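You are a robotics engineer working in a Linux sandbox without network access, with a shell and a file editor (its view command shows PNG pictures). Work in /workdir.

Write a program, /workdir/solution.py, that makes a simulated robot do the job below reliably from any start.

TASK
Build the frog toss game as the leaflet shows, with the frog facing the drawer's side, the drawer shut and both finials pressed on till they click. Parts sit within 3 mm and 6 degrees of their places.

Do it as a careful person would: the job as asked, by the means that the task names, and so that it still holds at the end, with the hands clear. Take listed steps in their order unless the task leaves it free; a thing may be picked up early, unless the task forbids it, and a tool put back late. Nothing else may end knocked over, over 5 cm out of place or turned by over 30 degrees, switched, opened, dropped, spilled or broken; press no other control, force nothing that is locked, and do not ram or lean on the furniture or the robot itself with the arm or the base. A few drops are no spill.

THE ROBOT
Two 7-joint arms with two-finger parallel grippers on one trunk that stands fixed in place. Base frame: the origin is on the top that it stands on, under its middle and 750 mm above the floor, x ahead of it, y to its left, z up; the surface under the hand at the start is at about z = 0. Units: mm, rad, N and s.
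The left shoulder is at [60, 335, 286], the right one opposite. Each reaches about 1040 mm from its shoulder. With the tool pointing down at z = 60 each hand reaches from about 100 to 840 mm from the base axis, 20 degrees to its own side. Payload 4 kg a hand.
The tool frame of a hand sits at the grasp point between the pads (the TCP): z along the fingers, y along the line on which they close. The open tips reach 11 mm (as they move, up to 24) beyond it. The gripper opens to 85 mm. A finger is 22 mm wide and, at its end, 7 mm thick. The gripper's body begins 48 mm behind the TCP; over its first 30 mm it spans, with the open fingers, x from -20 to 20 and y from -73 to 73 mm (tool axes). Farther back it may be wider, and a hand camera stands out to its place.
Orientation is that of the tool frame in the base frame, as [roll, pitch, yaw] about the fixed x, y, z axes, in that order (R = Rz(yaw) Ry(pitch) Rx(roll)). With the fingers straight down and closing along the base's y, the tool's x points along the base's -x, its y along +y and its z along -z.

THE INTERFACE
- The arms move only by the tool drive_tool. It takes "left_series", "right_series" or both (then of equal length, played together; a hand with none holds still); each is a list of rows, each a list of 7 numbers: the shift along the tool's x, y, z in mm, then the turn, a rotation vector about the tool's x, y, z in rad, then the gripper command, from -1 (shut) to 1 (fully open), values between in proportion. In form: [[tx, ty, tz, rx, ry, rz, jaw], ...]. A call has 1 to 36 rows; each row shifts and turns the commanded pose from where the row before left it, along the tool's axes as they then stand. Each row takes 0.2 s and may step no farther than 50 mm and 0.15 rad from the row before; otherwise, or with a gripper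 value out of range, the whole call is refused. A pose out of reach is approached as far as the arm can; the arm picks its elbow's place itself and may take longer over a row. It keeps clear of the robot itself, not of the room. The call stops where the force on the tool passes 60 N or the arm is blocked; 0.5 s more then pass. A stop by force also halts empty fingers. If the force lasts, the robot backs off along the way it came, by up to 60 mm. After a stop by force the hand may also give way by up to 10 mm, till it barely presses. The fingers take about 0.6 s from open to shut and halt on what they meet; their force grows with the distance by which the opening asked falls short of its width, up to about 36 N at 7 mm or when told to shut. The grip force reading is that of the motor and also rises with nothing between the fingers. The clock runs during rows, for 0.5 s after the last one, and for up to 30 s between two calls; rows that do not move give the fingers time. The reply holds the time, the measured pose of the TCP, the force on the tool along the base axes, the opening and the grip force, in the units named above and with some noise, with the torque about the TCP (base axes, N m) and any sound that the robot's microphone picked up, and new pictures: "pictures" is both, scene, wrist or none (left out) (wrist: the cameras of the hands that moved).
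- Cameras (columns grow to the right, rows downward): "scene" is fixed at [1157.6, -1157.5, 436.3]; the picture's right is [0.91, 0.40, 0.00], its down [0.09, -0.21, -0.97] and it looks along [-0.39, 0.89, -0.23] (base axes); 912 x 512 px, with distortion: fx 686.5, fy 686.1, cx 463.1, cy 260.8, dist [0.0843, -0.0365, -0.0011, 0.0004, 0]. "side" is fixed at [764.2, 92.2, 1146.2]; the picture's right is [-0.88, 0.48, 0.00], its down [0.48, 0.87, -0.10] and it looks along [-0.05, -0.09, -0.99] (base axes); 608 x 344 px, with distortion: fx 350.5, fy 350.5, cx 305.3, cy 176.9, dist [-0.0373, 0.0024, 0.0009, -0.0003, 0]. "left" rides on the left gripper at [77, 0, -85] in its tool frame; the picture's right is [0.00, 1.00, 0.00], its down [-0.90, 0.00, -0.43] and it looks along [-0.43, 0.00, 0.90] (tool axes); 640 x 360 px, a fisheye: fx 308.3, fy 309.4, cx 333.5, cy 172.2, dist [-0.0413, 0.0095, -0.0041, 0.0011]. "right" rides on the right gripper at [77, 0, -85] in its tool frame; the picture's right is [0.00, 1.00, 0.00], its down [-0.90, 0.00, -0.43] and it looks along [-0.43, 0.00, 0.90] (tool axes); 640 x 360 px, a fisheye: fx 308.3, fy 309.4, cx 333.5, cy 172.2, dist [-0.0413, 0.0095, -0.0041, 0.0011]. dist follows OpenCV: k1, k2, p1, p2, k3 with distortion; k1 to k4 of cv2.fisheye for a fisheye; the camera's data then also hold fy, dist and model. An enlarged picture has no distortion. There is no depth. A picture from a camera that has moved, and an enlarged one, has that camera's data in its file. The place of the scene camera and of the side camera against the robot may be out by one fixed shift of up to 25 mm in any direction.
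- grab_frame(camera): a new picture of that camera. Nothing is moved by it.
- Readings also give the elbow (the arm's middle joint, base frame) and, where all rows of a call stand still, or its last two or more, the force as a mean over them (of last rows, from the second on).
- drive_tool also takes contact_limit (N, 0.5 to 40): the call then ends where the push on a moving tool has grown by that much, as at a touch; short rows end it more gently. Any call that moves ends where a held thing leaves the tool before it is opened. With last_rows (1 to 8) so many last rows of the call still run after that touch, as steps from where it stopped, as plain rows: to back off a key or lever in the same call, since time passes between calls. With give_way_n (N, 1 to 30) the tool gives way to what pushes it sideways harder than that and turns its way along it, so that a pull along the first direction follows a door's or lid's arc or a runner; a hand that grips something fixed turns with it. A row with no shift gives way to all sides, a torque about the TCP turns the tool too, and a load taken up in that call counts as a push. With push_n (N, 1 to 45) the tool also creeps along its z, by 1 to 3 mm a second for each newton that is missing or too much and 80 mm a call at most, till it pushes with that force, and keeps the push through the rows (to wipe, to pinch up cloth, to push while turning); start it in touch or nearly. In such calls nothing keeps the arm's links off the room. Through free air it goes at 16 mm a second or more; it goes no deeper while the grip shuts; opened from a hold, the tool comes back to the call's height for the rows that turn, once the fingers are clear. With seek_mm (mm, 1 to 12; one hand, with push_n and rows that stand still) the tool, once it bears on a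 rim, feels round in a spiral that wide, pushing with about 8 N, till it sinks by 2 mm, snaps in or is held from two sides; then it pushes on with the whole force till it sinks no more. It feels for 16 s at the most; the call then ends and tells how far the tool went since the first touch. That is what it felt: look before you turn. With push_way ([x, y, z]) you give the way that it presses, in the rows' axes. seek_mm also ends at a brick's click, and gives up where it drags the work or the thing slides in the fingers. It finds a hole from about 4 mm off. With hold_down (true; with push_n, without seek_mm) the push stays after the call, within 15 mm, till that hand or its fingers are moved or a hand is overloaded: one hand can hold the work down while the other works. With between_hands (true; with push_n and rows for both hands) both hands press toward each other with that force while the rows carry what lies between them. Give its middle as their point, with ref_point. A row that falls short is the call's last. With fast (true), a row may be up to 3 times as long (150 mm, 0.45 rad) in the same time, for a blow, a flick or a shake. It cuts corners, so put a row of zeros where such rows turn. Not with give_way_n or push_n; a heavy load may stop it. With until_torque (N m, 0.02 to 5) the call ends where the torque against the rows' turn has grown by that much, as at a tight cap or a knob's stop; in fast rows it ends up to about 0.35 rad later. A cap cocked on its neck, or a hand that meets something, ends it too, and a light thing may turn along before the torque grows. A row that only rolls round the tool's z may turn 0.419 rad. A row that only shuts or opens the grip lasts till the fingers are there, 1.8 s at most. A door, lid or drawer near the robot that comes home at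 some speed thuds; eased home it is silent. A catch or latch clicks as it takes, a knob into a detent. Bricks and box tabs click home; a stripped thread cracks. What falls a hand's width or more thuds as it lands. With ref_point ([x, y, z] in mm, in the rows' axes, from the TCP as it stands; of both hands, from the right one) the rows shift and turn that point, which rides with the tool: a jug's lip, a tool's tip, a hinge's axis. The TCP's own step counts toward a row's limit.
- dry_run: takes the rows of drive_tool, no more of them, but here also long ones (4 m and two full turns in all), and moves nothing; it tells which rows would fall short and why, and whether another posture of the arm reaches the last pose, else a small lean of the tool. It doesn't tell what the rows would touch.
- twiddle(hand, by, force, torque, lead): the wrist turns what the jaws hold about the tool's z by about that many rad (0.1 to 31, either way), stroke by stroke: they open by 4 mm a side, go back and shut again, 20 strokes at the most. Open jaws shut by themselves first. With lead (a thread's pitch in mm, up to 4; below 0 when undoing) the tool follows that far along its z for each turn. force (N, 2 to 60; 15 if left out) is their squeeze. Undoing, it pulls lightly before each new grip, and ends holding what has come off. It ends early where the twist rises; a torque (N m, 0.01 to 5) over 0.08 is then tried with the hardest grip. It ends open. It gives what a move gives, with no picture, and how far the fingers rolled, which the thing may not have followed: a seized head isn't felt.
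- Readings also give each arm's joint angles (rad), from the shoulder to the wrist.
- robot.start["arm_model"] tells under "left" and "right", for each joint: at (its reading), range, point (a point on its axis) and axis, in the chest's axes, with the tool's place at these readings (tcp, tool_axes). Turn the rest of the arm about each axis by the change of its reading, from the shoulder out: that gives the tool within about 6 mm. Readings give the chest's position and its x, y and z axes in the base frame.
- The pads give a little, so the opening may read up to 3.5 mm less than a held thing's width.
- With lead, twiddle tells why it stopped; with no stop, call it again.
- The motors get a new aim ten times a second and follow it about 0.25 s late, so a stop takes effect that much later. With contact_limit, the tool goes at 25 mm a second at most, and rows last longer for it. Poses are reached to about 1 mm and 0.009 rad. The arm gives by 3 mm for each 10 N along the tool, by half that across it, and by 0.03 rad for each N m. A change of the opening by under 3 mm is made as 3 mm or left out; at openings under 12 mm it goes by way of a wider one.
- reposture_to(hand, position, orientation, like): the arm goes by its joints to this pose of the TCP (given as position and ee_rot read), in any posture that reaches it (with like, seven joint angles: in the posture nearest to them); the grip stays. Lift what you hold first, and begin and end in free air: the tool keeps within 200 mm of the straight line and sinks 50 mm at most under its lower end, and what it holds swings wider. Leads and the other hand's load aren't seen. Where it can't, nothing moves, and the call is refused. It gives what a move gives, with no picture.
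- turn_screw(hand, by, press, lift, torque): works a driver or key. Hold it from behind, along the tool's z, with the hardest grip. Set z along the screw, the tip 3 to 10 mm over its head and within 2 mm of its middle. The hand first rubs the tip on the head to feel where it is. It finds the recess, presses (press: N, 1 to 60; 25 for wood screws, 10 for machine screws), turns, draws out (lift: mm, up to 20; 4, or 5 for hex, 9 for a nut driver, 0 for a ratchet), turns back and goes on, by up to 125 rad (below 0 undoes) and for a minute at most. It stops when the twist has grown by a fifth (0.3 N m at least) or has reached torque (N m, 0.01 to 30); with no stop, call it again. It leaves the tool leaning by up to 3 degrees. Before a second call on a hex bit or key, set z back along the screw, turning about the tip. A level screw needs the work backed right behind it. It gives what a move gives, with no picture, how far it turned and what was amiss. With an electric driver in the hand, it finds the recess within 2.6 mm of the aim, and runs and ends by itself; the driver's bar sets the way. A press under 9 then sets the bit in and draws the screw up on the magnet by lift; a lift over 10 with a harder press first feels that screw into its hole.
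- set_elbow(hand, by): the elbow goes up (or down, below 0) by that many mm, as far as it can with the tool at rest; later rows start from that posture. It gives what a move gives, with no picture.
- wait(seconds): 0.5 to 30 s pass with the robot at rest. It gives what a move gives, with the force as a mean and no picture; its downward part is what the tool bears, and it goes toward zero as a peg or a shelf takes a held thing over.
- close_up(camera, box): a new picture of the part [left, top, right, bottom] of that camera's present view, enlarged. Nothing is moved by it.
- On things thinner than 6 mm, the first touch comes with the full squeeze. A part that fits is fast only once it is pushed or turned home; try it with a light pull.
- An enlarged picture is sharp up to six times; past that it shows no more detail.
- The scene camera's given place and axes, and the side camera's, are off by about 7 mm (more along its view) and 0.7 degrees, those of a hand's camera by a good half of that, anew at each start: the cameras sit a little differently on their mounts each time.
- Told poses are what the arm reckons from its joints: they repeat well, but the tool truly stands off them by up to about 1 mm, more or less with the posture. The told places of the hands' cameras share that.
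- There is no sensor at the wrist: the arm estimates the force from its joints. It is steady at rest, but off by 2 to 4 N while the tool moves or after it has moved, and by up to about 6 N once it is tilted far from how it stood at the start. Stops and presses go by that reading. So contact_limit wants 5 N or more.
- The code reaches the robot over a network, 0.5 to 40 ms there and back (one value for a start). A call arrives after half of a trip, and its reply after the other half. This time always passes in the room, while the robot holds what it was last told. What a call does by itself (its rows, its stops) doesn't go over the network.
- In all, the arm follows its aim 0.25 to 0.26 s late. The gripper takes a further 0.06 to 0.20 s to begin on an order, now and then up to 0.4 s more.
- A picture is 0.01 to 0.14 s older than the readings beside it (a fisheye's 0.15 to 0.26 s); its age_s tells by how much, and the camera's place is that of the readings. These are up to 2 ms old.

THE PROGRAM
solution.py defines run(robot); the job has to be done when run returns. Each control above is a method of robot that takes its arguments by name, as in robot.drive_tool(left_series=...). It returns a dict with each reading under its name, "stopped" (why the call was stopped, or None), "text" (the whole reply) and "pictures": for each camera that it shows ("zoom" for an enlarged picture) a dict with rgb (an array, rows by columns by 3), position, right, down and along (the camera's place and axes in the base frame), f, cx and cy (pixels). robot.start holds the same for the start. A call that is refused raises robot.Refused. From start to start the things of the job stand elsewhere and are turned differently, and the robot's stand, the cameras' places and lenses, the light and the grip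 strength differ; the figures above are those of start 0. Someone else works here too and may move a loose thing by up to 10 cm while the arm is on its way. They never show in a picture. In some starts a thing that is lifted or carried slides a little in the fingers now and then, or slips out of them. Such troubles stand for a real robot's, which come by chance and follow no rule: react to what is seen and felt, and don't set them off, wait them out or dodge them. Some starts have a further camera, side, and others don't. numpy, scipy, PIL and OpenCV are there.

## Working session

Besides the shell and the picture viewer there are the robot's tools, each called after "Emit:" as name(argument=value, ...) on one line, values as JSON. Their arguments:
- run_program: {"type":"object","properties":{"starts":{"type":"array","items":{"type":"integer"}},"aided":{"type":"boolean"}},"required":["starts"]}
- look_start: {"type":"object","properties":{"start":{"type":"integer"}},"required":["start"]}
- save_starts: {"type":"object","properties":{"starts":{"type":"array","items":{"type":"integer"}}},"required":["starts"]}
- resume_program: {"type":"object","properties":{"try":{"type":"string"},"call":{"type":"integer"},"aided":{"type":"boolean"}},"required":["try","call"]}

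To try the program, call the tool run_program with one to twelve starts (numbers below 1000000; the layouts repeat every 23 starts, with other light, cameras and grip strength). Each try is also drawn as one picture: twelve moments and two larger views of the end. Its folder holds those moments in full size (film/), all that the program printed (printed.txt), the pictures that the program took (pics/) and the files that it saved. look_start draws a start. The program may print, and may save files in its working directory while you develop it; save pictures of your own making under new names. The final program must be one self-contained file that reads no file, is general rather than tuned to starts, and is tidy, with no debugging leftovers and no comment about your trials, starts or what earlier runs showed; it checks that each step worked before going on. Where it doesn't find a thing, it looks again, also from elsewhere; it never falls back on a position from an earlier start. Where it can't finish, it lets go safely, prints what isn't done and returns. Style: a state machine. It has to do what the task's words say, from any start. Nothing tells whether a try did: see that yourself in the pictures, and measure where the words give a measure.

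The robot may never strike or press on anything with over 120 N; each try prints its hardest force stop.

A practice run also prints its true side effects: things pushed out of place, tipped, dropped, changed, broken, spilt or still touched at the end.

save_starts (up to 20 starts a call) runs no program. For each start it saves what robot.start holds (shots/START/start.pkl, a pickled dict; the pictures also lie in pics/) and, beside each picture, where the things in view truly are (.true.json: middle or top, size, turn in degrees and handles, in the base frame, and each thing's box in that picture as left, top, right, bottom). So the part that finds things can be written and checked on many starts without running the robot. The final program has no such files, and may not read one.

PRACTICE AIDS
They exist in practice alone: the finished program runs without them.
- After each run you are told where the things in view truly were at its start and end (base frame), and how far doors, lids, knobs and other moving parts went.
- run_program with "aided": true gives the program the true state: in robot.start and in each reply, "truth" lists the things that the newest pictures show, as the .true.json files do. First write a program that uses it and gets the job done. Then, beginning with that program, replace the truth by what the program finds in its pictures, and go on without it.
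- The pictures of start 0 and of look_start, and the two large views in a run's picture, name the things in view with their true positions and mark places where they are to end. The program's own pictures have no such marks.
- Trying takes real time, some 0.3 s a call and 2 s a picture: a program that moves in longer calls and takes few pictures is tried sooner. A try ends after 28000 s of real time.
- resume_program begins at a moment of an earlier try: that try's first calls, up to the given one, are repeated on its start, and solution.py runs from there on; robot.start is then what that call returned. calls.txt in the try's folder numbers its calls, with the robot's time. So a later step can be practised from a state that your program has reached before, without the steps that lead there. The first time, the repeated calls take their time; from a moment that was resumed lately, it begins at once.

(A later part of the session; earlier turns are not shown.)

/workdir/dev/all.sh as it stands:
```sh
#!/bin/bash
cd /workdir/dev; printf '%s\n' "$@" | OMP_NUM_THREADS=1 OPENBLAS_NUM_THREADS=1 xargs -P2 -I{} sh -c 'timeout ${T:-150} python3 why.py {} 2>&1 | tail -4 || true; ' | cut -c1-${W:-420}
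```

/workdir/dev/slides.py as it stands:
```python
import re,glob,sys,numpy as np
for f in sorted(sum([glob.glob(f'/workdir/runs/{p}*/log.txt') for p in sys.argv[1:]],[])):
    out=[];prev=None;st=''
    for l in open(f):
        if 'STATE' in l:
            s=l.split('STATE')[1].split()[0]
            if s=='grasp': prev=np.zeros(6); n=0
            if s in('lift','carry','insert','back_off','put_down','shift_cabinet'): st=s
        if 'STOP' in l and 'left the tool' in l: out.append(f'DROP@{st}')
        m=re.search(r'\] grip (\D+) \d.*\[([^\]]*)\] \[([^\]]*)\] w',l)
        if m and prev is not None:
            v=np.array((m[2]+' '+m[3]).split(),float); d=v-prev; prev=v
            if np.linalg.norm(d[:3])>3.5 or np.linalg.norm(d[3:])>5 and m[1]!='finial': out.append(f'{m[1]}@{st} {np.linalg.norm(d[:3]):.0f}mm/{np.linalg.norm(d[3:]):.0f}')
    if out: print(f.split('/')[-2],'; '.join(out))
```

```bash
cd /workdir; cat src/40_robot.py src/50_space.py
```

```text
# --------------------------------------------------------------------------------------
# The robot
# --------------------------------------------------------------------------------------

UPPER_ARM, FOREARM, HAND = 420.8, 314.4, 309.5
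DOWN = pose(np.diag([-1.0, 1.0, -1.0]))
OPEN = 85.0
ROW_MM, ROW_DEGREES = 48.0, 8.3


def finger_tip(width):
    """How far the finger tips reach beyond the tool's centre at this opening."""
    return np.sqrt(57.5 ** 2 - (width / 2 - 5.5) ** 2) - 33


class Gripper:
    """The hand's shape at one opening, with fine and coarse sets of spheres that cover it."""

    def __init__(self, width):
        inner, tip, knuckle = width / 2, finger_tip(width), -66 - 23 * width / OPEN

        def link(side, half_x, *joints):
            return Solid(np.vstack([corners(half_x, span(side, y - r, y + r), (z - r, z + r))
                                    for y, z, r in joints]), DARK)

        pads, links = [], []
        for s in SIDES:
            pads += [box(11, span(s, inner, inner + 7), (tip - 37.5, tip), DARK),
                     box(7.5, span(s, inner + 7, inner + 13.5), (tip - 42, tip - 6.5), DARK)]
            follower, coupler = (inner + 7.5, tip - 43.5, 5), (inner + 25.5, tip - 50, 5.5)
            links += [link(s, 14, follower, coupler), link(s, 14, coupler, (61, knuckle, 6)),
                      link(s, 14, (61, knuckle, 6), (30, -88, 6)), link(s, 19.5, follower, (13.2, -81, 5))]
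        body = [Solid(np.vstack([corners(16, 20, (-52, -48)), corners(20, 43, (-101, -84))]), DARK),
                box((-56, -30), 13, (-122, -84), DARK), lathe([(38, -145), (38, -101)], DARK, sides=10),
                box((-46, 70), 46, (-162, -144), DARK), lathe([(48, -HAND - 45), (48, -162)], WHITE, sides=10)]
        camera = [box((64, 100), 14, (-116, -82), DARK), box((30, 80), 14, (-144, -105), DARK)]
        self.shape, self.seen_from_own_camera = Shape(pads + links + body + camera, 1e3), Shape(pads + links, 1e3)
        self.fine = np.vstack([cover(pads, 4, 0), cover(links, 7, 2), cover(body[:4] + camera, 14, 5), wrist_spheres()])
        self.coarse = np.vstack([cover(pads + links, 24, 0), cover(body[:4] + camera, 30, 3), wrist_spheres()])


def cover(solids, spacing, radius):
    """Spheres (x, y, z, radius) along the edges of some solids."""
    points = [np.linspace(s.points[a], s.points[b], int(np.linalg.norm(s.points[a] - s.points[b]) / spacing) + 2)
              for s in solids for a, b in s.edges[:, :2]]
    points = np.vstack(points)
    points = points[np.unique(np.rint(points / (0.6 * spacing)), axis=0, return_index=True)[1]]
    return spheres_at(points, radius)


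def wrist_spheres():
    return np.array([(0, 0, z, 56.0) for z in (-195, -235, -275, -HAND)])


@functools.lru_cache(maxsize=None)
def gripper(width):
    return Gripper(width)


def shoulder_of(side):
    return np.array([60.0, 330.0 * side, 286.0])


def posture(side, T, swivel=-12.0):
    """For tool poses (..., 4, 4): joint angles with the elbow up, the elbow's place, and the
    margin in rad that the joints have left. The upper arm has to lean forward, or the shoulder may turn over."""
    R, shoulder = T[..., :3, :3], shoulder_of(side)
    line = T[..., :3, 3] - HAND * R[..., 2] - shoulder
    reach, ahead = np.linalg.norm(line, axis=-1), unit(line)
    up = unit(EZ - ahead * ahead[..., 2:])
    bulge = np.cos(np.radians(swivel)) * up + side * np.sin(np.radians(swivel)) * np.cross(up, ahead)
    foot = np.minimum((UPPER_ARM ** 2 - FOREARM ** 2 + reach ** 2) / (2 * reach), UPPER_ARM)[..., None]
    upper = foot * ahead + np.sqrt(UPPER_ARM ** 2 - foot ** 2) * bulge
    fore, hinge = unit(line - upper), np.cross(bulge, ahead)
    wrist = np.stack([np.cross(hinge, fore), hinge, fore], -2) @ (R * [-1, -1, 1])
    level = unit(np.cross(EZ, upper))
    q = np.stack([-side * np.arctan2(upper[..., 1], upper[..., 0]), np.arccos(upper[..., 2] / UPPER_ARM),
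                  side * np.arctan2((np.cross(level, hinge) * unit(upper)).sum(-1), (level * hinge).sum(-1)),
                  np.arccos(np.clip((unit(upper) * fore).sum(-1), -1, 1)),
                  side * np.arctan2(wrist[..., 1, 2], wrist[..., 0, 2]), np.arccos(np.clip(wrist[..., 2, 2], -1, 1)),
                  side * np.arctan2(wrist[..., 2, 1], -wrist[..., 2, 0])], -1)
    forward = np.arccos(ahead[..., 2]) - np.arccos(foot[..., 0] / UPPER_ARM)
    margin = np.min([(722 - reach) / 100, 2.45 - q[..., 3], 2.4 - np.abs(q[..., 4]), q[..., 5] - 0.2, 1.98 - q[..., 5],
                     2.9 - np.abs(q[..., 6]), (upper[..., 2] - 20) / 100, forward - 0.13], axis=0)
    return q, shoulder + upper, margin


def sweep(A, B, shares, whole_turns=0):
    """Tool poses on the straight way from A to B; the tool may roll the long way round."""
    lean = aligning(A[:3, 2], B[:3, 2])
    left = (lean @ A)[:3, :3].T @ B[:3, :3]
    roll = np.arctan2(left[1, 0], left[0, 0]) + 2 * np.pi * whole_turns
    shares = np.asarray(shares, float)[:, None]
    poses = np.tile(np.eye(4), (len(shares), 1, 1))
    poses[:, :3, :3] = (Rotation.from_rotvec(shares * rotvec(lean)).as_matrix() @ A[:3, :3]
                        @ Rotation.from_rotvec(shares * roll * EZ).as_matrix())
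    poses[:, :3, 3] = A[:3, 3] + shares * (B[:3, 3] - A[:3, 3])
    return poses


class Leg:
    """A straight stretch of the tool's way."""

    def __init__(self, A, B, whole_turns=0):
        self.A, self.B, self.whole_turns = A, B, whole_turns
        self.mm = np.linalg.norm(B[:3, 3] - A[:3, 3])
        steps = self.at(np.linspace(0, 1, 9))
        self.degrees = 8 * max(apart(steps[k], steps[k + 1])[1] for k in (0, 4, 7))
        self.rows = max(self.mm / ROW_MM, self.degrees / ROW_DEGREES)

    def at(self, shares):
        return sweep(self.A, self.B, shares, self.whole_turns)

    def samples(self, mm, degrees):
        return self.at(np.linspace(0, 1, int(max(self.mm / mm, self.degrees / degrees)) + 2))

    def steps(self, speed=1.0):
        """The poses at the ends of its rows, slow at both ends."""
        for count in itertools.count(1):
            k = np.arange(count)
            pace = np.minimum(1, np.minimum(k + 0.8, count - k - 0.4) / 1.7)
            if pace.sum() * speed >= self.rows:
                return list(self.at(np.cumsum(pace) / pace.sum()))


class Arm:
    """One arm: what it was told, what it reads, its camera, and what it holds."""

    def __init__(self, robot, name, side):
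        self.robot, self.name, self.side = robot, name, side
        self.read(robot.start)
        self.aim, self.opening = self.T, OPEN
        picture = robot.start["pictures"][name]
        self.lens, self.camera = Lens(picture), inv(self.T) @ told_pose(picture)
        self.mount = Joint(np.eye(4), 4.0, 0.5)
        self.load = self.grip = self.held_width = self.stopped = None
        self.clicked = False

    def read(self, reply):
        reading = lambda key: np.array(reply[f"{self.name}_{key}"], float)
        self.T = pose(Rotation.from_euler("xyz", reading("ee_rot")).as_matrix(), reading("position"))
        self.joints, self.elbow = reading("joint angles"), reading("elbow")
        self.force, self.width = reading("ft_force"), float(reading("gripper_width"))

    @property
    def gripper(self):
        return gripper(int(round(np.clip(self.width, 0, OPEN))))

    @property
    def eye(self):
        """The camera's pose in the tool's frame."""
        return self.camera @ self.mount.T

    def rows(self, poses):
        jaw, rows = float(np.clip(2 * self.opening / OPEN - 1, -1, 1)), []
        for A, B in zip([self.aim] + poses, poses):
            step = inv(A) @ B
            rows.append([*map(float, step[:3, 3]), *map(float, rotvec(step)), jaw])
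        return rows

    def arrived(self, reply, poses):
        """Takes in the reply to rows that were to lead through these poses."""
        self.read(reply)
        mm, degrees = apart(poses[-1], self.T)
        lost = reply["stopped"] or mm > 12 or degrees > 4
        self.aim = self.T if lost else poses[-1]
        if self.load:
            self.load.T = self.T @ self.grip
        return not lost

    def follow(self, poses, **options):
        """Leads the tool through the poses; tells whether it got to the end."""
        for k in range(0, len(poses), 36):
            some = poses[k:k + 36]
            reply = self.robot.drive_tool(**{f"{self.name}_series": self.rows(some)}, **options)
            self.clicked |= "snap" in reply["text"] or "click" in reply["text"]
            self.stopped = reply["stopped"]
            if not self.arrived(reply, some):
                return False
        return True

    def can_follow(self, legs):
        """Asks the robot whether its joints allow this way."""
        poses = [T for leg in legs for T in leg.steps()]
        if not poses:
            return True
        reply = self.robot.dry_run(**{f"{self.name}_series": self.rows(poses[::-(len(poses) // 36 + 1)][::-1])})
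        if "short" in reply["text"]: log("dry", reply["text"][:130])  # dev
        return "short" not in reply["text"]

    def straight(self, goal, speed=1.0, rest=0, **options):
        return self.follow(Leg(self.aim, goal).steps(speed) + [goal] * rest, **options)

    def creep(self, goal, row_mm, limit, rest=0):
        """Goes straight to the goal in short rows, but stops where it meets a push of this many N."""
        return self.follow(list(Leg(self.aim, goal).samples(row_mm, row_mm / 2)[1:]) + [goal] * rest, contact_limit=limit)

    def corrected(self, goal):
        """A goal straight ahead, shifted against the way in which the tool now stands aside from its line."""
        ahead, error = unit(goal[:3, 3] - self.aim[:3, 3]), self.T[:3, 3] - self.aim[:3, 3]
        return moved(goal, -0.7 * np.clip(error - ahead * (error @ ahead), -1.2, 1.2))

    def press(self, force):
        """Pushes straight down with this many N for two seconds."""
        self.follow([self.aim] * 10, push_n=force, push_way=list(map(float, -self.T[2, :3])))
        self.aim = self.T

    def resettle(self):
        """At rest in free air: lets what the arm reads correct the reckoning of what it was told."""
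        mm, degrees = apart(self.aim, self.T)
        log("resettle", self.name, (self.T - self.aim)[:3, 3], round(degrees, 2), "q", self.joints, "elbow", (self.elbow - posture(self.side, self.T)[1]).round())  # dev
        self.aim = between(self.aim, self.T, 0.8 if mm > 1.2 or degrees > 0.5 else 0.2)

    def twisted(self, T):
        """Whether the shoulder has turned over, or a joint is wound round otherwise than the pose T needs."""
        return self.joints[1] < -0.05 or np.abs(self.joints - posture(self.side, T)[0])[3:].max() > 2.5

    def reposture(self, T):
        """Goes to a pose by its joints, into the posture with the elbow up."""
        self.read(self.robot.reposture_to(hand=self.name, position=list(T[:3, 3]), like=list(posture(self.side, T)[0]),
                                          orientation=list(Rotation.from_matrix(T[:3, :3]).as_euler("xyz"))))
        self.aim = self.T

    def set_opening(self, width):
        self.opening = width
        return self.follow([self.aim])

    def shut_on(self, width):
        """Shuts the fingers in small steps, so that they don't jerk a thing of this width."""
        steps = [*np.arange(min(self.opening, width + 10) - 3.2, max(width - 4, 0), -3.2), 0.0]
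        self.opening = 0
        reply = self.robot.drive_tool(**{f"{self.name}_series": [[0] * 6 + [float(2 * w / OPEN - 1)] for w in steps]})
        self.arrived(reply, [self.aim])

    def view(self, picture, wobble=None, others=()):
        """A view from this hand's camera; the wobble stands for what the arm doesn't know of its pose."""
        tool = self.T
        wobble = wobble or Joint(np.eye(4), 0.5, 0.06)
        view = View(picture, [tool, wobble, self.camera, self.mount],
                    [Body(self.gripper.seen_from_own_camera, tool)] + [Body(a.gripper.shape, a.T) for a in others])
        view.arm, view.tool, view.wobble = self, tool, wobble
        return view

    def zoom(self, point, size):
        """An enlarged picture of about this many mm round a point, or None if that is out of view."""
        local = apply(inv(self.T @ self.eye), point)
        middle = self.lens.project(local)
        half = np.clip(self.lens.f[0] * np.arctan(size / 2 / np.linalg.norm(local)), 53, self.lens.size[1] / 2 - 1)
        rim = np.array([66, 0])     # the fisheye's corners can't be enlarged
        if not self.lens.inside(middle, rim - half / 2):
            return None
        middle = np.clip(middle, rim + half, self.lens.size - rim - half)
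        frame = [int(round(v)) for v in (*(middle - half), *(middle + half))]
        picture = self.robot.close_up(camera=self.name, box=frame)["pictures"]["zoom"]
        if picture["f"] < 250: log("WIDE zoom", frame, picture["f"])  # dev
        return picture


# --------------------------------------------------------------------------------------
# Free space: clear ways for a hand, and places from which its camera sees a thing
# --------------------------------------------------------------------------------------

def spheres_at(points, radius=0.0):
    return np.c_[points, np.full(len(points), float(radius))]


def spread(poses, spheres):
    """The spheres (x, y, z, radius) of a frame at each of its poses, in one list."""
    poses = np.asarray(poses).reshape(-1, 4, 4)
    centres = np.einsum("kij,nj->kni", poses[:, :3, :3], spheres[:, :3]) + poses[:, None, :3, 3]
    return np.c_[centres.reshape(-1, 3), np.tile(spheres[:, 3], len(poses))]


def gaps(spheres, bodies, enough, table=True):
    """How far each sphere is from the bodies and the table, up to enough."""
    centres, radii = spheres[:, :3], spheres[:, 3]
    result = np.minimum(centres[:, 2] - radii, enough) if table else np.full(len(spheres), float(enough))
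    for body in bodies:
        local, shape = apply(inv(body.T), centres), body.shape
        near = np.flatnonzero(np.maximum(shape.low - local, local - shape.high).max(1) < radii + enough)
        if len(near):
            distance = shape.clearance(local[near], radii[near].max() + enough)
            result[near] = np.minimum(result[near], distance - radii[near])
    return result


def limb_spheres(elbow, T):
    wrist = T[..., :3, 3] - HAND * T[..., :3, 2]
    return spheres_at(np.linspace(wrist, elbow, 6).reshape(-1, 3), 60)


class Space:
    """What one arm has to keep clear of: the table, the things on it and the other arm.
    The sag is by how much its load may slide down in the fingers on the way."""

    def __init__(self, arm, other, bodies, sag=0.0):
        self.arm = arm
        self.bodies = [b for b in bodies if b is not arm.load]
        self.other_hand = [Body(other.gripper.shape, other.T)] + ([other.load] if other.load else [])
        self.other_limb = limb_spheres(other.elbow, other.T)
        self.spheres = arm.gripper.coarse
        if arm.load:
            grips = [moved(arm.grip, -mm * arm.T[2, :3]) for mm in {0.0, sag}]
            self.spheres = np.vstack([self.spheres, spread(grips, cover(arm.load.shape.solids, 14, 0))])
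        self.least = np.minimum((-0.12, 150, 20, 30), self.leeway(arm.aim[None]) - (0.02, 4, 2, 2))

    def leeway(self, poses):
        """The margin of the joints, and the gaps from arm to arm, from arm to things and to the other hand."""
        _, elbows, slack = posture(self.arm.side, poses)
        spheres, limb = spread(poses, self.spheres), limb_spheres(elbows, poses)
        large = np.vstack([spheres[spheres[:, 3] > 30], limb])
        return np.array([slack.min(), np.linalg.norm(large[:, None, :3] - self.other_limb[None, :, :3], axis=-1).min(),
                         gaps(limb, self.bodies, 25).min(), gaps(np.vstack([spheres, limb]), self.other_hand, 35, table=False).min()])

    def clear(self, poses, margins):
        """Whether the hand and its load keep these margins at these poses, and the arm can take them."""
        poses = np.asarray(poses).reshape(-1, 4, 4)
        joints, _, slack = posture(self.arm.side, poses)
        if slack.min() < self.least[0] or np.abs(np.diff(joints[:, 4:], axis=0)).max(initial=0) > 1.0:
            return False
        wanted = np.repeat(np.broadcast_to(margins, len(poses)), len(self.spheres))
        return (gaps(spread(poses, self.spheres), self.bodies, wanted.max() + 1) >= wanted).all() and (self.leeway(poses) > self.least).all()

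    def raised(self, T, height):
        """The pose at another height, as far nearer to the shoulder or farther from it as the arm needs."""
        T = moved(T, (height - T[2, 3]) * EZ)
        line = T[:3, 3] - HAND * T[:3, 2] - shoulder_of(self.arm.side)
        level = np.hypot(line[0], line[1])
        nearest = 50 + np.sqrt(max(FOREARM ** 2 - (UPPER_ARM - line[2]) ** 2, 0))
        farthest = np.sqrt(max(705 ** 2 - line[2] ** 2, 1)) - 0.5 * max(line[2] - 330, 0)
        return moved(T, (np.clip(level, nearest, farthest) - level) * unit(line * [1, 1, 0]))

    def leg(self, A, B):
        """The straight leg from A to B that keeps the wrist within its range."""
        roll = posture(self.arm.side, np.array([A, B]))[0][:, 6]
        short = Leg(A, B)
        steps = posture(self.arm.side, short.samples(60, 30))[0][:, 6]
        wraps = round((np.unwrap(steps)[-1] - roll[1]) / (2 * np.pi))
        return Leg(A, B, -self.arm.side * wraps) if wraps else short

    def route(self, goal, margins=(22,)):
        """The legs of a clear way to the goal that keeps the first of these margins that can be kept, or None."""
        start = self.arm.aim
        level = max(start[2, 3], goal[2, 3])
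        ways = [[]]
        for height in level + np.array([0, 45, 90, 140, 200, 260]):
            if height < 430:
                up, over = self.raised(start, height), self.raised(goal, height)
                ways += [[over], [up], [up, over]]
        home = moved(turn(EZ, 120 * self.arm.side) @ DOWN, (470, 300 * self.arm.side, 360))
        high, back = max(level, 330), start @ shift(z=-90)
        ways += [[self.raised(start, high), home, self.raised(goal, high)], [back, self.raised(back, high), self.raised(goal, high)]]
        for margin, stops in itertools.product(margins, ways):
            stops = [start] + stops + [goal]
            legs = [self.leg(A, B) for A, B in zip(stops, stops[1:]) if max(apart(A, B)) > 0.01]
            if all(self.leg_is_clear(leg, start, goal, margin) for leg in legs) and self.arm.can_follow(legs):
                return legs
        return None

    def leg_is_clear(self, leg, start, goal, margin):
        poses = leg.samples(max(margin, 8), 9)
        from_end = np.min([np.linalg.norm(poses[:, :3, 3] - T[:3, 3], axis=1)
                           + 60 * np.linalg.norm(poses[:, :3, :3] - T[:3, :3], axis=(1, 2)) for T in (start, goal)], axis=0)
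        return self.clear(poses, np.clip(0.3 * from_end - 3, -3, margin))

    def vantages(self, point, distances, elevations, near=None):
        """Tool poses whose camera looks at the point, with their lines of sight and a cost in seconds."""
        arm, near = self.arm, self.arm.aim if near is None else near
        azimuth, elevation, distance, yaw = (g.ravel() for g in np.meshgrid(
            np.radians(np.arange(0, 360, 20)), np.radians(elevations), distances, np.arange(0, 360, 24)))
        sight = -np.c_[np.cos(azimuth) * np.cos(elevation), np.sin(azimuth) * np.cos(elevation), np.sin(elevation)]
        level = Rotation.from_euler("z", yaw + heading(near), degrees=True).as_matrix() @ DOWN[:3, :3]
        local = np.einsum("kji,kj->ki", level, sight)
        forward = np.clip(np.arctan2(-local[:, 0], local[:, 2]), *np.radians([8, 21]))
        aside = np.clip(np.arcsin(local[:, 1]), *np.radians([-32, 32]))
        usable = np.c_[-np.sin(forward) * np.cos(aside), np.sin(aside), np.cos(forward) * np.cos(aside)]
        axis = np.cross(usable, local)
        lean = np.arcsin(np.linalg.norm(axis, axis=1))
        poses = np.tile(np.eye(4), (len(sight), 1, 1))
        poses[:, :3, :3] = level @ Rotation.from_rotvec(unit(axis) * lean[:, None]).as_matrix()
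        poses[:, :3, 3] = point - sight * distance[:, None] - poses[:, :3, :3] @ arm.camera[:3, 3]
        joints, _, slack = posture(arm.side, poses)
        roll = np.abs(joints[:, 6] - posture(arm.side, near)[0][6]) + np.linalg.norm(poses[:, :3, 2] - near[:3, 2], axis=1) / 2
        seconds = np.maximum(np.linalg.norm(poses[:, :3, 3] - near[:3, 3], axis=1) / 230, roll / 0.7)
        keep = (slack > 0.05) & (lean < np.radians(48)) & ((usable * local).sum(1) > 0)
        crossing = np.maximum(-arm.side * (poses[:, 1, 3] - HAND * poses[:, 1, 2]) + 60, 0) / 60
        return poses[keep], sight[keep], (seconds + lean + crossing)[keep]

    def seen_share(self, T, points, hidden_by):
        """The share of the points that the camera sees with the tool at T."""
        origin = (T @ self.arm.camera)[:3, 3]
        distance = cast(origin, unit(points - origin), hidden_by + self.other_hand)[0]
        return np.mean(distance > np.linalg.norm(points - origin, axis=1) - 3)
```

```bash
cd /workdir; (T=280 W=300 dev/all.sh 0 2 3 6 8 9 14 15 17 18 19 20 > /tmp/all1.txt 2>&1 &) ; cat src/20_shapes.py | sed -n 95,200p
```

```text
def finial_shape():
    """Origin: at the mouth of its bore."""
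    return Shape([lathe([(10.6, 0), (10.6, 8), (9.6, 9)], BRASS), lathe([(3.2, -0.02), (3.2, 0.3)], DARK, sides=12),
                  lathe([(10.4, 8), (12, 13), (11.1, 18), (7.5, 22), (3.5, 24)], BRASS)], 1.0)


def brass_tray_shape():
    """Origin: on the table under the paddle wheel's cradle."""
    solids = [box((-160, 100), (-115, 205), (0, TRAY), BROWN), box(17.8, 14.5, (TRAY, 20.5), WOOD, shift(50, -65))]
    solids += [lathe([(2.6, TRAY), (2.6, 14), (1.6, 15)], WOOD, shift(x), 10) for x in (-80, -135)]
    for x in (-14, -56, -94, -136):
        solids += [box(8.9, 9.9, (TRAY, 20), WOOD, shift(x, -65)), mouth(x, -65, 3.8, 4.8, 20)]
    for s in SIDES:
        solids.append(box(span(s, 14.8, 24.5), 9.4, (TRAY, 27.8), WOOD))
        solids += [box(span(s, 14.8, 24.5), span(t, 3.2, 9.4), (27, 31.5), WOOD) for t in SIDES]
    return Shape(solids, 2.0)


def wood_tray_shape():
    """Origin: on the table under the third of the posts' sockets."""
    solids = [box((-225, 95), (-35, 220), (0, TRAY), BROWN)]
    for x in (-125, -65, 0, 65):
        solids += [box(11.9, 11.9, (TRAY, 25), WOOD, shift(x)), mouth(x, 0, 6.8, 6.8, 25)]
    for k, x in enumerate((10, 10, -25, -25)):
        solids += [box(50, span(s, 3.5, 10.4), (TRAY, 19), WOOD, shift(x, 69 + 42 * k)) for s in SIDES]
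    return Shape(solids, 2.0)


def leaflet_shape():
    """Origin: at the middle of its front edge; it leans back toward +y."""
    sheet = [(x, y + k, z) for x in (-210.5, 210.5) for y, z in ((0, 3.5), (150, 266)) for k in (0, 3)]
    prop = [(x, y, z) for x in (-120, 120) for y, z in ((4, 3), (152, 264), (190, 3))]
    return Shape([box(210.5, (0, 193), (0, 3.5), WHITE), Solid(sheet, UNKNOWN), Solid(prop, WHITE)], 5.0)


SHAPES = {"cabinet": cabinet_shape(), "drawer": drawer_shape(), "frog": frog_shape(), "wheel": wheel_shape(),
          "bridge": bridge_shape(), "tall post": post_shape(110, True), "short post": post_shape(45, False),
          "back board": board_shape(221, 106, 106), "front rail": board_shape(221, 30, 30),
          "side fence": board_shape(151, 100, 40), "finial": finial_shape(),
          "brass tray": brass_tray_shape(), "wood tray": wood_tray_shape(), "leaflet": leaflet_shape()}

# The parts, the largest of each colour first: colour, number, and the turns that leave the shape as it is
NO_TURN, HALF_TURN = [np.eye(4)], [np.eye(4), turn(EZ, 180)]
KINDS = {"drawer": (WOOD, 1, NO_TURN), "back board": (WHITE, 1, NO_TURN), "side fence": (WHITE, 2, NO_TURN),
         "front rail": (WHITE, 1, HALF_TURN), "tall post": (RED, 2, NO_TURN), "short post": (RED, 2, NO_TURN),
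         "frog": (BRASS, 1, NO_TURN),
         "wheel": (BRASS, 1, [A @ turn(EX, a) for A in HALF_TURN for a in (0, 90, 180, 270)]),
         "bridge": (BRASS, 2, HALF_TURN), "finial": (BRASS, 2, [turn(EZ, a) for a in range(0, 360, 15)])}

# What the trays' holders are made for, in the trays' frames
HOLDERS = {"brass tray": [("wheel", shift(0, 0, 30.3) @ turn(EX, 15)), ("frog", shift(50, -65, 20.5))]
           + [("bridge", shift(x, -65, 20)) for x in (-35, -115)] + [("finial", shift(x, 0, TRAY)) for x in (-80, -135)],
           "wood tray": [("tall post", shift(x, 0, 25) @ turn(EZ, 90)) for x in (0, 65)]
           + [("short post", shift(x, 0, 25) @ turn(EZ, 90)) for x in (-125, -65)]
           + [("side fence", shift(10, y, TRAY)) for y in (69, 111)]
           + [("front rail", shift(-25, 153, TRAY)), ("back board", shift(-25, 195, TRAY) @ turn(EZ, 180))]}
SMALL_PARTS = ("short post", "frog", "bridge", "finial")

# How far a part may move once it is built in (mm, degrees), where that is more than a little
PLAY = {"wheel": ((0.8, 0.3, 0.3), (20, 0.4, 0.4)), "drawer": ((0.5, 3, 0.3), 0.4), "finial": ((0.4, 0.4, 1), (1, 1, 0.01)),
        "tall post": (0.3, (0.3, 0.3, 2)), "short post": (0.3, (0.3, 0.3, 2))}


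class Step:
    """One part's place on the cabinet (or on the part of an earlier step), how far the hand puts it in, and which way.
    The gates are the depths at which an end of the part enters."""

    def __init__(self, name, place, stroke, way=-EZ, base=None, gates=(0,)):
        self.name, self.place, self.stroke, self.way, self.base, self.gates = name, place, stroke, way, base, gates
        self.turns = [A @ turn(EX, a) for A in HALF_TURN for a in range(0, 360, 10)] if name == "wheel" else KINDS[name][2]
        self.part, self.done, self.clicked, self.setbacks, self.regrasps = None, False, False, 0, 0

    def takes(self, part, goal):
        """Whether the part is at its goal, but for the push that a drawer or a finial still needs."""
        offset = apply(inv(goal), part.T[:3, 3])
        outward = -offset @ self.way
        offset += self.way * np.clip(outward, *{"drawer": (-60, 25), "finial": (0, 5)}.get(self.name, (0, 0)))
        if KINDS[self.name][0] == WHITE:     # the grooves hide a board's ends, and hold it lengthwise
            offset[0] -= np.clip(offset[0], -5, 5)
        degrees = misfit(self.name, part.T, goal)[1]
        if self.name in ("wheel", "finial"):
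            axis = 0 if self.name == "wheel" else 2
            degrees = min(angle(part.T[:3, axis], s * goal[:3, axis]) for s in (SIDES if axis == 0 else (1,)))
        return np.linalg.norm(offset) < 2.6 and degrees < (9 if self.name == "finial" else 5)


def leaflet_steps():
    steps = [Step("drawer", shift(0, -94.3, SILL), 152 - DRAWER_LEFT_OUT, EY), Step("frog", shift(0, 36, DECK), 10),
             Step("wheel", shift(0, -40, 88), 11)]
    steps += [Step("bridge", shift(64 * s, -36, DECK), 9) for s in SIDES]
    steps += [Step(name, shift(x, y, DECK) @ turn(EZ, degrees), 15) for name, x, y, degrees in (
        ("tall post", -116, 81, -90), ("tall post", 116, 81, 180), ("short post", -116, -81, 0), ("short post", 116, -81, 90))]
    steps += [Step("back board", shift(0, 81, DECK), 110), Step("front rail", shift(0, -81, DECK), 45)]
    steps += [Step("side fence", shift(116 * s, 0, DECK) @ turn(EZ, -90), 110, gates=(0, 65)) for s in SIDES]
    return steps + [Step("finial", shift(z=110), 8, base=step) for step in steps if step.name == "tall post"]


def leading_corners(name):
    """Points just outside the end of a part that goes in first."""
    shape = SHAPES[name]
    if name == "drawer":
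        return corners(100, (152, 152), (10, 40))
    lowest = shape.vertices[shape.vertices[:, 2] < shape.low[2] + 3]
    return corners(*np.abs(lowest[:, :2]).max(0), (shape.low[2], shape.low[2] + 10))
```

```bash
cd /workdir; python3 dev/slides.py 023 025 026 2>&1 | tail -60; grep -h "" runs/02[356]*/printed.txt | sort | uniq -c | sort -rn | head -40
```

```text
Traceback (most recent call last):
  File "/workdir/dev/slides.py", line 12, in <module>
    v=np.array((m[2]+' '+m[3]).split(),float); d=v-prev; prev=v
                                                 ~^~~~~
ValueError: operands could not be broadcast together with shapes (7,) (6,) 
     24 finial: the cabinet isn't where it was
     22 side fence: no grasp was found
     12 drawer: the right hand has no clear way
     12 The game is built.
     11 drawer: no hand can get there
     11 drawer: an arm was stopped while it looked over the table
      4 finial: the finial slipped out of the fingers
      4 finial: an arm was stopped while it looked over the table
      4 drawer: the cabinet isn't where it was
      3 wheel: it wasn't found
      3 tall post: the tall post didn't go in
      3 tall post: it wasn't found
      3 side fence: the side fence didn't go in
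      3 front rail: it wasn't found
      3 bridge: the bridge didn't go in
      3 bridge: it wasn't found
      3 Not done: finial, finial
      2 drawer: the cabinet slipped out of the fingers
      2 back board: the back board didn't go in
      2 Not done: side fence, finial, finial
      2 Not done: drawer, frog, wheel, bridge, bridge, tall post, tall post, short post, short post, back board, front rail, side fence, side fence, finial, finial
      1 wheel: the wheel didn't go in
      1 wheel: the fingers missed the wheel
      1 short post: the short post didn't go in
      1 short post: the right hand has no clear way
      1 front rail: the front rail slipped out of the fingers
      1 front rail: the front rail didn't come up: stopped in row 8 (left hand): the held thing left the tool; the commanded pose is now the measured one
      1 finial: the right arm was stopped on its way: stopped in row 12 (right hand): the held thing left the tool; the commanded pose is now the measured one
      1 drawer: the fingers missed the cabinet
      1 drawer: the cabinet didn't get to its place: stopped in row 31 (right hand): the held thing left the tool; the commanded pose is now the measured one
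      1 drawer: the cabinet didn't get to its place: stopped in row 25 (right hand): the held thing left the tool; the commanded pose is now the measured one
      1 drawer: it has come open
      1 bridge: the bridge isn't where it was
      1 Not done: wheel, bridge, bridge, tall post, tall post, short post, short post, back board, front rail, side fence, side fence, finial, finial
      1 Not done: tall post, tall post, short post, short post, back board, front rail, side fence, side fence, finial, finial
```

```bash
cd /workdir; cat src/35_finding.py
```

```text
# --------------------------------------------------------------------------------------
# Finding things: the large ones in views from above, the small ones as lumps of their colour
# --------------------------------------------------------------------------------------

CELL = 6.0
CHART = np.stack(np.meshgrid(np.arange(-60, 1000, CELL), np.arange(-780, 780, CELL), indexing="ij"), -1)


class Backdrop:
    """What one view shows of the known bodies, worked out on a coarse grid of its pixels."""

    def __init__(self, view, bodies):
        self.view, self.T = view, view.T
        self.stride = 4 if view.lens.model == "fisheye" else 6
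        pixels = np.stack(np.meshgrid(*[np.arange(0.0, n + self.stride, self.stride) for n in view.lens.size]), -1)
        rays = view.lens.rays(pixels).reshape(-1, 3) @ self.T[:3, :3].T
        depth, _, colour, _ = cast(self.T[:3, 3], rays, bodies + view.robot_parts)
        depth, self.colour = depth.reshape(pixels.shape[:2]), colour.reshape(pixels.shape[:2])
        self.depth = np.minimum(ndimage.maximum_filter(depth, 2) + 1, ndimage.minimum_filter(depth, 3) + 15)

    def evidence(self, points, colour, lenient=False):
        """For each point: whether the view shows it, how well it matches the colour (if lenient, it or
        what is right beside it), and whether what lies behind it might look the same."""
        local = apply(inv(self.T), points)
        pixels = self.view.lens.project(local)
        seen = self.view.lens.inside(pixels)
        pixels = np.where(seen[:, None], pixels, 0)
        cell, pixel = tuple(np.rint(pixels / self.stride).astype(int).T[::-1]), np.rint(pixels).astype(int)
        seen &= np.linalg.norm(local, axis=1) < self.depth[cell]
        doubtful = ndimage.binary_dilation(CONFUSABLE[colour][self.colour], np.ones((3, 3)))[cell]
        match = matches(self.view.smooth, colour)
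        if lenient:
            match = cv2.dilate(match, np.ones((2 * self.stride - 5,) * 2, np.uint8))
        return seen, match[pixel[:, 1], pixel[:, 0]], doubtful


def top_view(backdrops, colour, z, unseen=0.0):
    """A chart of how well the level z matches the colour, as a mean over the views."""
    points = np.c_[CHART.reshape(-1, 2), np.full(CHART[..., 0].size, z)]
    total, count = 0.3 * unseen, 0.3
    for backdrop in backdrops:
        seen, match, _ = backdrop.evidence(points, colour)
        total, count = total + seen * ramp(match, 0.4, 0.9), count + seen
    return (total / count).reshape(CHART.shape[:2]).astype(np.float32)


def chart_places(layers, count, turns=range(0, 360, 4)):
    """The best poses of a pattern. A layer is a chart and rectangles (x, y, weight), the later over the earlier."""
    reach = int(max(np.abs(corners(x, y, 0)).max() for _, patches in layers for x, y, _ in patches) * 1.42 / CELL) + 1
    offsets = np.stack(np.meshgrid(*[np.arange(-reach, reach + 1) * CELL] * 2, indexing="ij"), -1)
    scores = np.zeros((len(turns),) + CHART.shape[:2], np.float32)
    for k, degrees in enumerate(turns):
        local = offsets @ turn(EZ, degrees)[:2, :2]
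        for chart, patches in layers:
            kernel, free = np.zeros(local.shape[:2], np.float32), True
            for x, y, weight in patches[::-1]:
                low, high = corners(x, y, 0)[[0, -1], :2]
                inside = ((local >= low) & (local <= high)).all(-1) & free
                kernel[inside], free = weight / max(inside.sum(), 1), free & ~inside
            scores[k] += cv2.filter2D(chart, -1, kernel, borderType=cv2.BORDER_CONSTANT)
    places = []
    for _ in range(count):
        k, i, j = np.unravel_index(scores.argmax(), scores.shape)
        places.append(shift(*CHART[i, j]) @ turn(EZ, turns[k]))
        alike = np.abs((np.array(turns) - turns[k] + 180) % 360 - 180) < 25
        scores[alike, max(i - 7, 0):i + 8, max(j - 7, 0):j + 8] = -9
    return places


def loose(T, pivot, spread_mm, spread_degrees):
    """A chain for the pose T that may shift along the outer frame's axes and turn about the pivot."""
    return [Joint(shift(*pivot), spread_mm, spread_degrees), moved(T, -np.asarray(pivot))]


def settle(views, name, guesses, spreads, others, reaches, **options):
    """The best fit of a shape from several first guesses: its body, and the share of its edges found."""
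    results = []
    for T in guesses:
        body = Body(SHAPES[name], T, name)
        chain = loose(T, body.middle, *spreads)
        share = fit(views, [(body, chain)], chain[:1], others, reaches, **options)[0]
        results.append((body, share))
    return max(results, key=lambda result: result[1])


FLAT = ((10, 10, 0.2), (0.02, 0.02, 3))


def find_cabinet(views):
    """The cabinet. Matching it in all the views also tells how the cameras sit on their mounts."""
    blue = top_view([Backdrop(view, []) for view in views], BLUE, DECK)
    T = chart_places([(blue, [(150, 115, -1), (130, 95, 1)])], 1, range(0, 180, 3))[0]
    mounts = list({view.arm.mount for view in views})
    for _ in range(2):
        joint = Joint(T, *FLAT)
        fit(views, [(Body(SHAPES["cabinet"], T), [joint])], [joint] + mounts, [], (10, 7, 5, 3))
        cabinet, share = settle(views, "cabinet", [joint.T @ flip for flip in HALF_TURN], FLAT, [], (3, 2))
        T = cabinet.T
    return cabinet, share


def find_table(green):
    """The table's top: the rectangle round the large green regions of a chart."""
    labels, _ = ndimage.label(ndimage.binary_opening(green > 0.3, iterations=2))
    areas = np.bincount(labels[labels > 0])
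    region = (areas > 0.1 * areas.max())[labels]
    (x, y), (length, width), degrees = cv2.minAreaRect(CHART[region].astype(np.float32))
    return Body(Shape([box(length / 2, width / 2, (-20, 0), GREEN)], 1e3), shift(x, y) @ turn(EZ, degrees), "table")


def within(table, points, margin):
    """Whether points lie over the table, at least this far from its edge."""
    return (np.abs((points[..., :2] - table.T[:2, 3]) @ table.T[:2, :2]) < table.shape.high[:2] - margin).all(-1)


def bare_table(backdrops, table):
    """A chart that is low where something covers the table."""
    return np.where(within(table, CHART, 6), ramp(top_view(backdrops, GREEN, 0, 0.15), 0, 0.4), np.float32(0.7))


def find_leaflet(views, backdrops, green, others):
    white = top_view(backdrops, WHITE, 0)
    places = chart_places([(green, [(240, (-30, 80), 1), (210, (0, 150), -1)]), (white, [(240, (-30, 80), -1), (210, (0, 150), 1.5)])], 3)
    return settle(views, "leaflet", places, FLAT, others, (20, 14, 8, 4), outline_only=True)


def find_drawer(views, backdrops, others):
    red, wood = top_view(backdrops, RED, 35), top_view(backdrops, WOOD, 12) + top_view(backdrops, WHITE, 12) / 2
    places = chart_places([(red, [(130, (-30, 30), -0.7), (105, (-12, 4), 1.5)]),
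                           (np.minimum(wood, 0.7), [(130, (-40, 180), -1), (100, (0, 150), 1)])], 2)
    return settle(views, "drawer", [moved(T, 6 * EZ) for T in places], ((10, 10, 4), (0.5, 0.5, 3)), others, (12, 7, 3))


def find_tray(views, backdrops, name, green, others):
    """A tray, by its outline and its holders."""
    shape = SHAPES[name]
    x, y = zip(shape.solids[0].low[:2], shape.solids[0].high[:2])
    rim = [np.add(ends, (-24, 24)) for ends in (x, y)]
    holders = [(*zip(s.low[:2], s.high[:2]), 0.1) for s in shape.solids if s.colour == WOOD and s.radius > 14][:6]
    layers = [(top_view(backdrops, BROWN, TRAY, 0.4), [(*rim, -1), (x, y, 1)]), (green, [(*rim, 0.7), (x, y, -1.5)]),
              (top_view(backdrops, WOOD, 20), holders)]
    places = chart_places(layers, 4, range(0, 360, 3))
    return settle(views, name, places, FLAT, others, (10, 6, 3), most=120)


def coloured_space(backdrops, points, colour, bodies, trust):
    """For points in space: how well the views agree that something of this colour is there (0 to 1).
    A match in front of something that looks alike counts only by the share trust."""
    alive, support, objection = np.arange(len(points)), np.zeros(len(points)), np.zeros(len(points))
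    for backdrop in backdrops:
        seen, match, doubtful = backdrop.evidence(points[alive], colour, trust > 0)
        weight = seen * (1.0 if backdrop.view.lens.model == "fisheye" else 3.0)
        support[alive] += weight * np.where(doubtful, trust * match, ramp(match, 0.3, 1))
        objection[alive] += weight * ramp(match, 0.45, 0.1)
        alive = alive[objection[alive] < 2.5]
    alive = alive[gaps(spheres_at(points[alive]), bodies, 2, table=False) > 0.5]
    score = np.zeros(len(points))
    score[alive] = support[alive] / (support[alive] + 3 * objection[alive] + 0.6)
    return score


def lattice(low, high, spacing):
    return np.stack(np.meshgrid(*[np.arange(a, b, spacing) for a, b in zip(low, high)], indexing="ij"), -1)


class Lump:
    """Something of one colour whose kind and pose aren't known yet."""

    def __init__(self, points, colour):
        self.points, self.colour = points, colour
        self.middle = (points.min(0) + points.max(0)) / 2
        self.size = np.linalg.norm(np.ptp(points, axis=0)) + 6
        low, high = points.min(0) - 4, points.max(0) + 4
        self.body = Body(Shape([box(*zip(low * [1, 1, 0], high), UNKNOWN)], 1e3), np.eye(4), "lump")

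    def belongs_to(self, part):
        return np.mean(part.shape.clearance(apply(inv(part.T), self.points)) < 9) > 0.8


def find_lumps(backdrops, colour, bodies, table, low, high, spacing=4.0):
    """Lumps of a colour over the table within a box, the largest first."""
    points = lattice(low, high, spacing)
    over = within(table, points, -10)
    filled = np.zeros(over.shape, bool)
    filled[over] = coloured_space(backdrops, points[over], colour, bodies, 0.0) > 0.6
    labels, _ = ndimage.label(ndimage.binary_dilation(filled), np.ones((3, 3, 3)))
    groups = [points[where][filled[where] & (labels[where] == k + 1)] for k, where in enumerate(ndimage.find_objects(labels))]
    groups.sort(key=len, reverse=True)
    return [Lump(group, colour) for group in groups if len(group) * spacing ** 3 > 900]


def even_turns(count):
    """Rotations spread evenly over all there are."""
    s = np.arange(count) + 0.5
    r, q, a, b = np.sqrt(s / count), np.sqrt(1 - s / count), 2 * np.pi * s / 2 ** 0.5, 2 * np.pi * s / 1.533751168755
    return Rotation.from_quat(np.c_[r * np.sin(a), r * np.cos(a), q * np.sin(b), q * np.cos(b)]).as_matrix()


def scattered(points, count, apart_by=0.0):
    """Some of the points, each as far as can be from those before it."""
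    chosen, distance = [0], np.linalg.norm(points - points[0], axis=1)
    while len(chosen) < count and distance.max() > apart_by:
        chosen.append(distance.argmax())
        distance = np.minimum(distance, np.linalg.norm(points - points[chosen[-1]], axis=1))
    return points[chosen]


@functools.lru_cache(maxsize=None)
def skin(name):
    """Points on the part's surface where it has its main colour."""
    shape = SHAPES[name]
    painted = Shape([s for s in shape.solids if s.colour == KINDS[name][0]], 2.0).marks
    return scattered(painted[shape.clearance(painted) > -0.3], 60)


def misfit(name, A, B):
    """How far two poses of a part are apart (mm, degrees), given that some turns don't change it."""
    middle = shift(*SHAPES[name].middle)
    return min((apart(A @ middle, B @ S @ middle) for S in KINDS[name][2]), key=lambda d: d[1])


def spins(part):
    """The poses that a part may have without having left its place."""
    return [part.T @ turn(EX, a) for a in range(-40, 50, 10)] if part.name == "wheel" else [part.T]


def lookalikes(name, T):
    """The poses in which a part has much the same outline as in this one."""
    if "post" in name:
        flip = shift(z=SHAPES[name].solids[0].high[2]) @ turn(EX, 180)
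        return [T @ F @ turn(EZ, a) for F in (np.eye(4), flip) for a in (0, 90, 180, 270)]
    return [T]


class Hull:
    """The space round a lump that its colour may fill, as far as the views can tell."""

    def __init__(self, lump, views, bodies):
        self.spacing = max(1.6, lump.size / 70)
        self.low = np.maximum(lump.points.min(0) - 22, (-1e4, -1e4, -3))
        points = lattice(self.low, lump.points.max(0) + 22, self.spacing)
        backdrops = [Backdrop(view, bodies) for view in views]
        score = coloured_space(backdrops, points.reshape(-1, 3), lump.colour, bodies, 0.35)
        self.filled = score.reshape(points.shape[:3]) > 0.45
        self.filled |= ndimage.binary_closing(self.filled, iterations=2)
        distance = ndimage.distance_transform_edt(~self.filled) * self.spacing
        self.distance = ndimage.gaussian_filter(distance, 0.8)
        self.slope = np.stack(np.gradient(self.distance, self.spacing), -1)
        self.seeds = scattered(np.vstack([lump.points.mean(0), lump.points]), 12, 17)

    def poses(self, name, count):
        """The poses in which the part fits in best."""
        points = skin(name)
        centre, turns = points.mean(0), even_turns(max(900 // len(KINDS[name][2]), 80))
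        R, p = np.tile(turns, (len(self.seeds), 1, 1)), np.repeat(self.seeds, len(turns), axis=0)
        for keep in (1e5, 1e5, 2500, 2500, 1200, 600, 600, 400, 400, 400, 400, 400):
            arms = (points - centre) @ R.transpose(0, 2, 1)
            exact = (arms + p[:, None] - self.low) / self.spacing
            cell = np.clip(np.rint(exact), 0, np.array(self.filled.shape) - 1).astype(int)
            index = tuple(np.moveaxis(cell, -1, 0))
            slope = self.slope[index]
            out = np.maximum(self.distance[index] + (slope * (exact - cell)).sum(-1) * self.spacing, 0)
            best = np.argsort((out ** 2).mean(1))[:int(keep)]
            R, p, out, J = R[best], p[best], out[best], np.concatenate([slope[best], np.cross(arms[best], slope[best])], -1)
            damping = np.diag([0.5] * 3 + [0.5 * SHAPES[name].radius ** 2] * 3)
            step = np.linalg.solve(J.transpose(0, 2, 1) @ J + damping, -J.transpose(0, 2, 1) @ out[..., None])[..., 0]
            R, p = Rotation.from_rotvec(step[:, 3:]).as_matrix() @ R, p + step[:, :3]
        costs, looks = np.sqrt((out ** 2).mean(1)), []
        for k in np.flatnonzero(costs < min(1.5 * costs[0] + 0.5, 2.5)):
            look = (points - centre) @ R[k].T + p[k]
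            if all(SHAPES[name].clearance(apply(inv(other), look)).max() > 0.16 * SHAPES[name].radius for other in looks):
                looks += lookalikes(name, pose(R[k], p[k] - R[k] @ centre))
            if len(looks) >= count:
                break
        return looks


def good_fit(name, views):
    """The share of its edges by which a part is known. The frog's rounded shape is only roughly described."""
    return 0.72 - 0.08 * (name == "frog") - 0.08 * (len(views) > 3)


def recognise(views, name, guesses, bodies):
    """The best fit of a part among several poses that are right to within a few mm."""
    trials = [settle(views, name, [T], (4, 15), bodies, (3.5, 2), most=90) for T in guesses]
    trials.sort(key=lambda trial: -trial[1])
    body, share = settle(views, name, [body.T for body, _ in trials[:3]], (3, 10), bodies, (2, 1.2, 1))
    outside = apply(body.T, skin(name)[skin(name)[:, 2] >= 0])
    return body, share * np.mean(gaps(spheres_at(outside), bodies, 1) > -2.5)
```

```bash
cd /workdir; sed -n 1,110p src/30_vision.py; cat /tmp/all1.txt
```

```text
# --------------------------------------------------------------------------------------
# Pictures, and the matching of shapes to their edges
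# --------------------------------------------------------------------------------------

def ramp(x, zero, one):
    return np.clip((x - zero) / (one - zero), 0, 1)


def colour_table():
    """For 64 levels of red, green and blue: how well they match each colour. 0.5 is "may be"."""
    r, g, b = np.meshgrid(*[np.arange(2, 256, 4, dtype=np.float32)] * 3, indexing="ij")
    reddish, bluish, light = np.log((r + 8) / (g + 8)), np.log((b + 8) / (g + 8)), np.maximum(np.maximum(r, g), b)
    hue = reddish + 0.42 * bluish
    dim, glare = 0.5 * ramp(light, 45, 22), 0.5 * ramp(r, 165, 215) * ramp(reddish, -0.2, -0.1)
    warm = ramp(reddish, -0.08, 0.0) * ramp(hue, 0.42, 0.25)
    table = np.ones(r.shape + (10,), np.float32)
    table[..., GREEN] = ramp(reddish, -0.03, -0.11) * ramp(bluish, 0.1, 0.02) * ramp(bluish, -0.48, -0.33) * (1 - 2 * glare)
    table[..., BROWN] = warm * ramp(bluish, -0.46, -0.32) * ramp(hue, 0.25, 0.15) * ramp(light, 175, 135)
    table[..., BRASS] = np.maximum(ramp(bluish, -0.3, -0.62) * ramp(hue, 0.3, 0.15), np.maximum(dim, glare))
    table[..., WOOD] = np.maximum(warm * ramp(bluish, -0.2, -0.34) * ramp(bluish, -1.15, -0.8) * ramp(light, 40, 75), glare)
    table[..., RED] = np.maximum(ramp(hue, 0.2, 0.42), 0.6 * dim)
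    table[..., WHITE] = ramp(reddish, -0.11, -0.05) * ramp(reddish, 0.3, 0.18) * ramp(bluish, -0.55, -0.36) * ramp(light, 85, 140)
    table[..., BLUE] = ramp(reddish, -0.06, -0.2) * ramp(bluish, 0.0, 0.1)
    table[..., WALNUT] = np.maximum(ramp(reddish, -0.05, 0.05) * ramp(light, 150, 110), 2 * dim)
    table[..., DARK] = np.maximum(ramp(light, 110, 60), 0.5)
    return table


COLOUR_TABLE = colour_table()
CONFUSABLE = np.eye(10, dtype=bool)     # [a, b]: a thing of colour b may look like colour a
CONFUSABLE[:, UNKNOWN] = True
CONFUSABLE[BRASS, [WOOD, WALNUT, DARK]] = CONFUSABLE[WOOD, [BRASS, WHITE, WALNUT]] = True
CONFUSABLE[WHITE, [WOOD, BROWN]] = CONFUSABLE[WALNUT, [BROWN, WOOD, BRASS, RED, DARK]] = True
CONFUSABLE[BROWN, [WALNUT, WOOD, WHITE, DARK]] = CONFUSABLE[RED, WALNUT] = True


def matches(rgb, colour):
    level = rgb.astype(np.uint8) >> 2
    return COLOUR_TABLE[level[..., 0], level[..., 1], level[..., 2], colour]


class Lens:
    """The projection of a camera or of an enlarged picture."""

    def __init__(self, picture):
        self.f = np.array([picture["f"], picture.get("fy", picture["f"])])
        self.centre = np.array([picture["cx"], picture["cy"]])
        self.model, self.k = picture.get("model"), picture.get("dist")
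        self.size = np.array(picture["rgb"].shape[1::-1])

    def project(self, points):
        x, z, k = points[..., :2], points[..., 2:], self.k
        if self.model == "fisheye":
            r = np.linalg.norm(x, axis=-1, keepdims=True) + 1e-9
            t = np.arctan2(r, z)
            x = x / r * t * (1 + k[0] * t ** 2 + k[1] * t ** 4 + k[2] * t ** 6 + k[3] * t ** 8)
            return np.where(t < 0.97, x * self.f + self.centre, -1e4)
        return np.where(z > 1, np.clip(x / np.maximum(z, 1) * self.f + self.centre, -1e4, 1e4), -1e4)

    def rays(self, pixels):
        x, k = (pixels - self.centre) / self.f, self.k
        if self.model != "fisheye":
            return unit(np.concatenate([x, np.ones_like(x[..., :1])], -1))
        r = t = np.linalg.norm(x, axis=-1, keepdims=True)
        for _ in range(4):
            t = r / (1 + k[0] * t ** 2 + k[1] * t ** 4 + k[2] * t ** 6 + k[3] * t ** 8)
        return np.concatenate([unit(x) * np.sin(t), np.cos(t)], -1)

    def inside(self, pixels, margin=2):
        return ((pixels >= margin) & (pixels <= self.size - 1 - margin)).all(-1)


def told_pose(picture):
    axes = np.array([picture["right"], picture["down"], picture["along"]], float).T
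    return pose(Rotation.from_matrix(axes).as_matrix(), picture["position"])


class Joint:
    """A pose that a fit may adjust: along and about its own axes, within the given spreads."""

    def __init__(self, T, spread_mm, spread_degrees):
        self.reset(T)
        self.spread = np.r_[np.broadcast_to(spread_mm, 3), np.radians(np.broadcast_to(spread_degrees, 3))]

    def reset(self, T):
        self.T, self.rest = T.copy(), T.copy()

    @property
    def offset(self):
        change = inv(self.rest) @ self.T
        return np.r_[change[:3, 3], rotvec(change)]

    def adjust(self, step):
        self.T = self.T @ pose(rotation(step[3:]), step[:3])


def chain_pose(chain):
    """Multiplies a chain of joints and fixed poses; also gives each joint's own pose in the base frame."""
    T, joints = np.eye(4), []
    for link in chain:
        T = T @ (link.T if isinstance(link, Joint) else link)
        if isinstance(link, Joint):
            joints.append((link, T))
    return T, joints


class View:
    """A picture, the chain of poses that leads to its camera, and the robot's own parts in it."""
```

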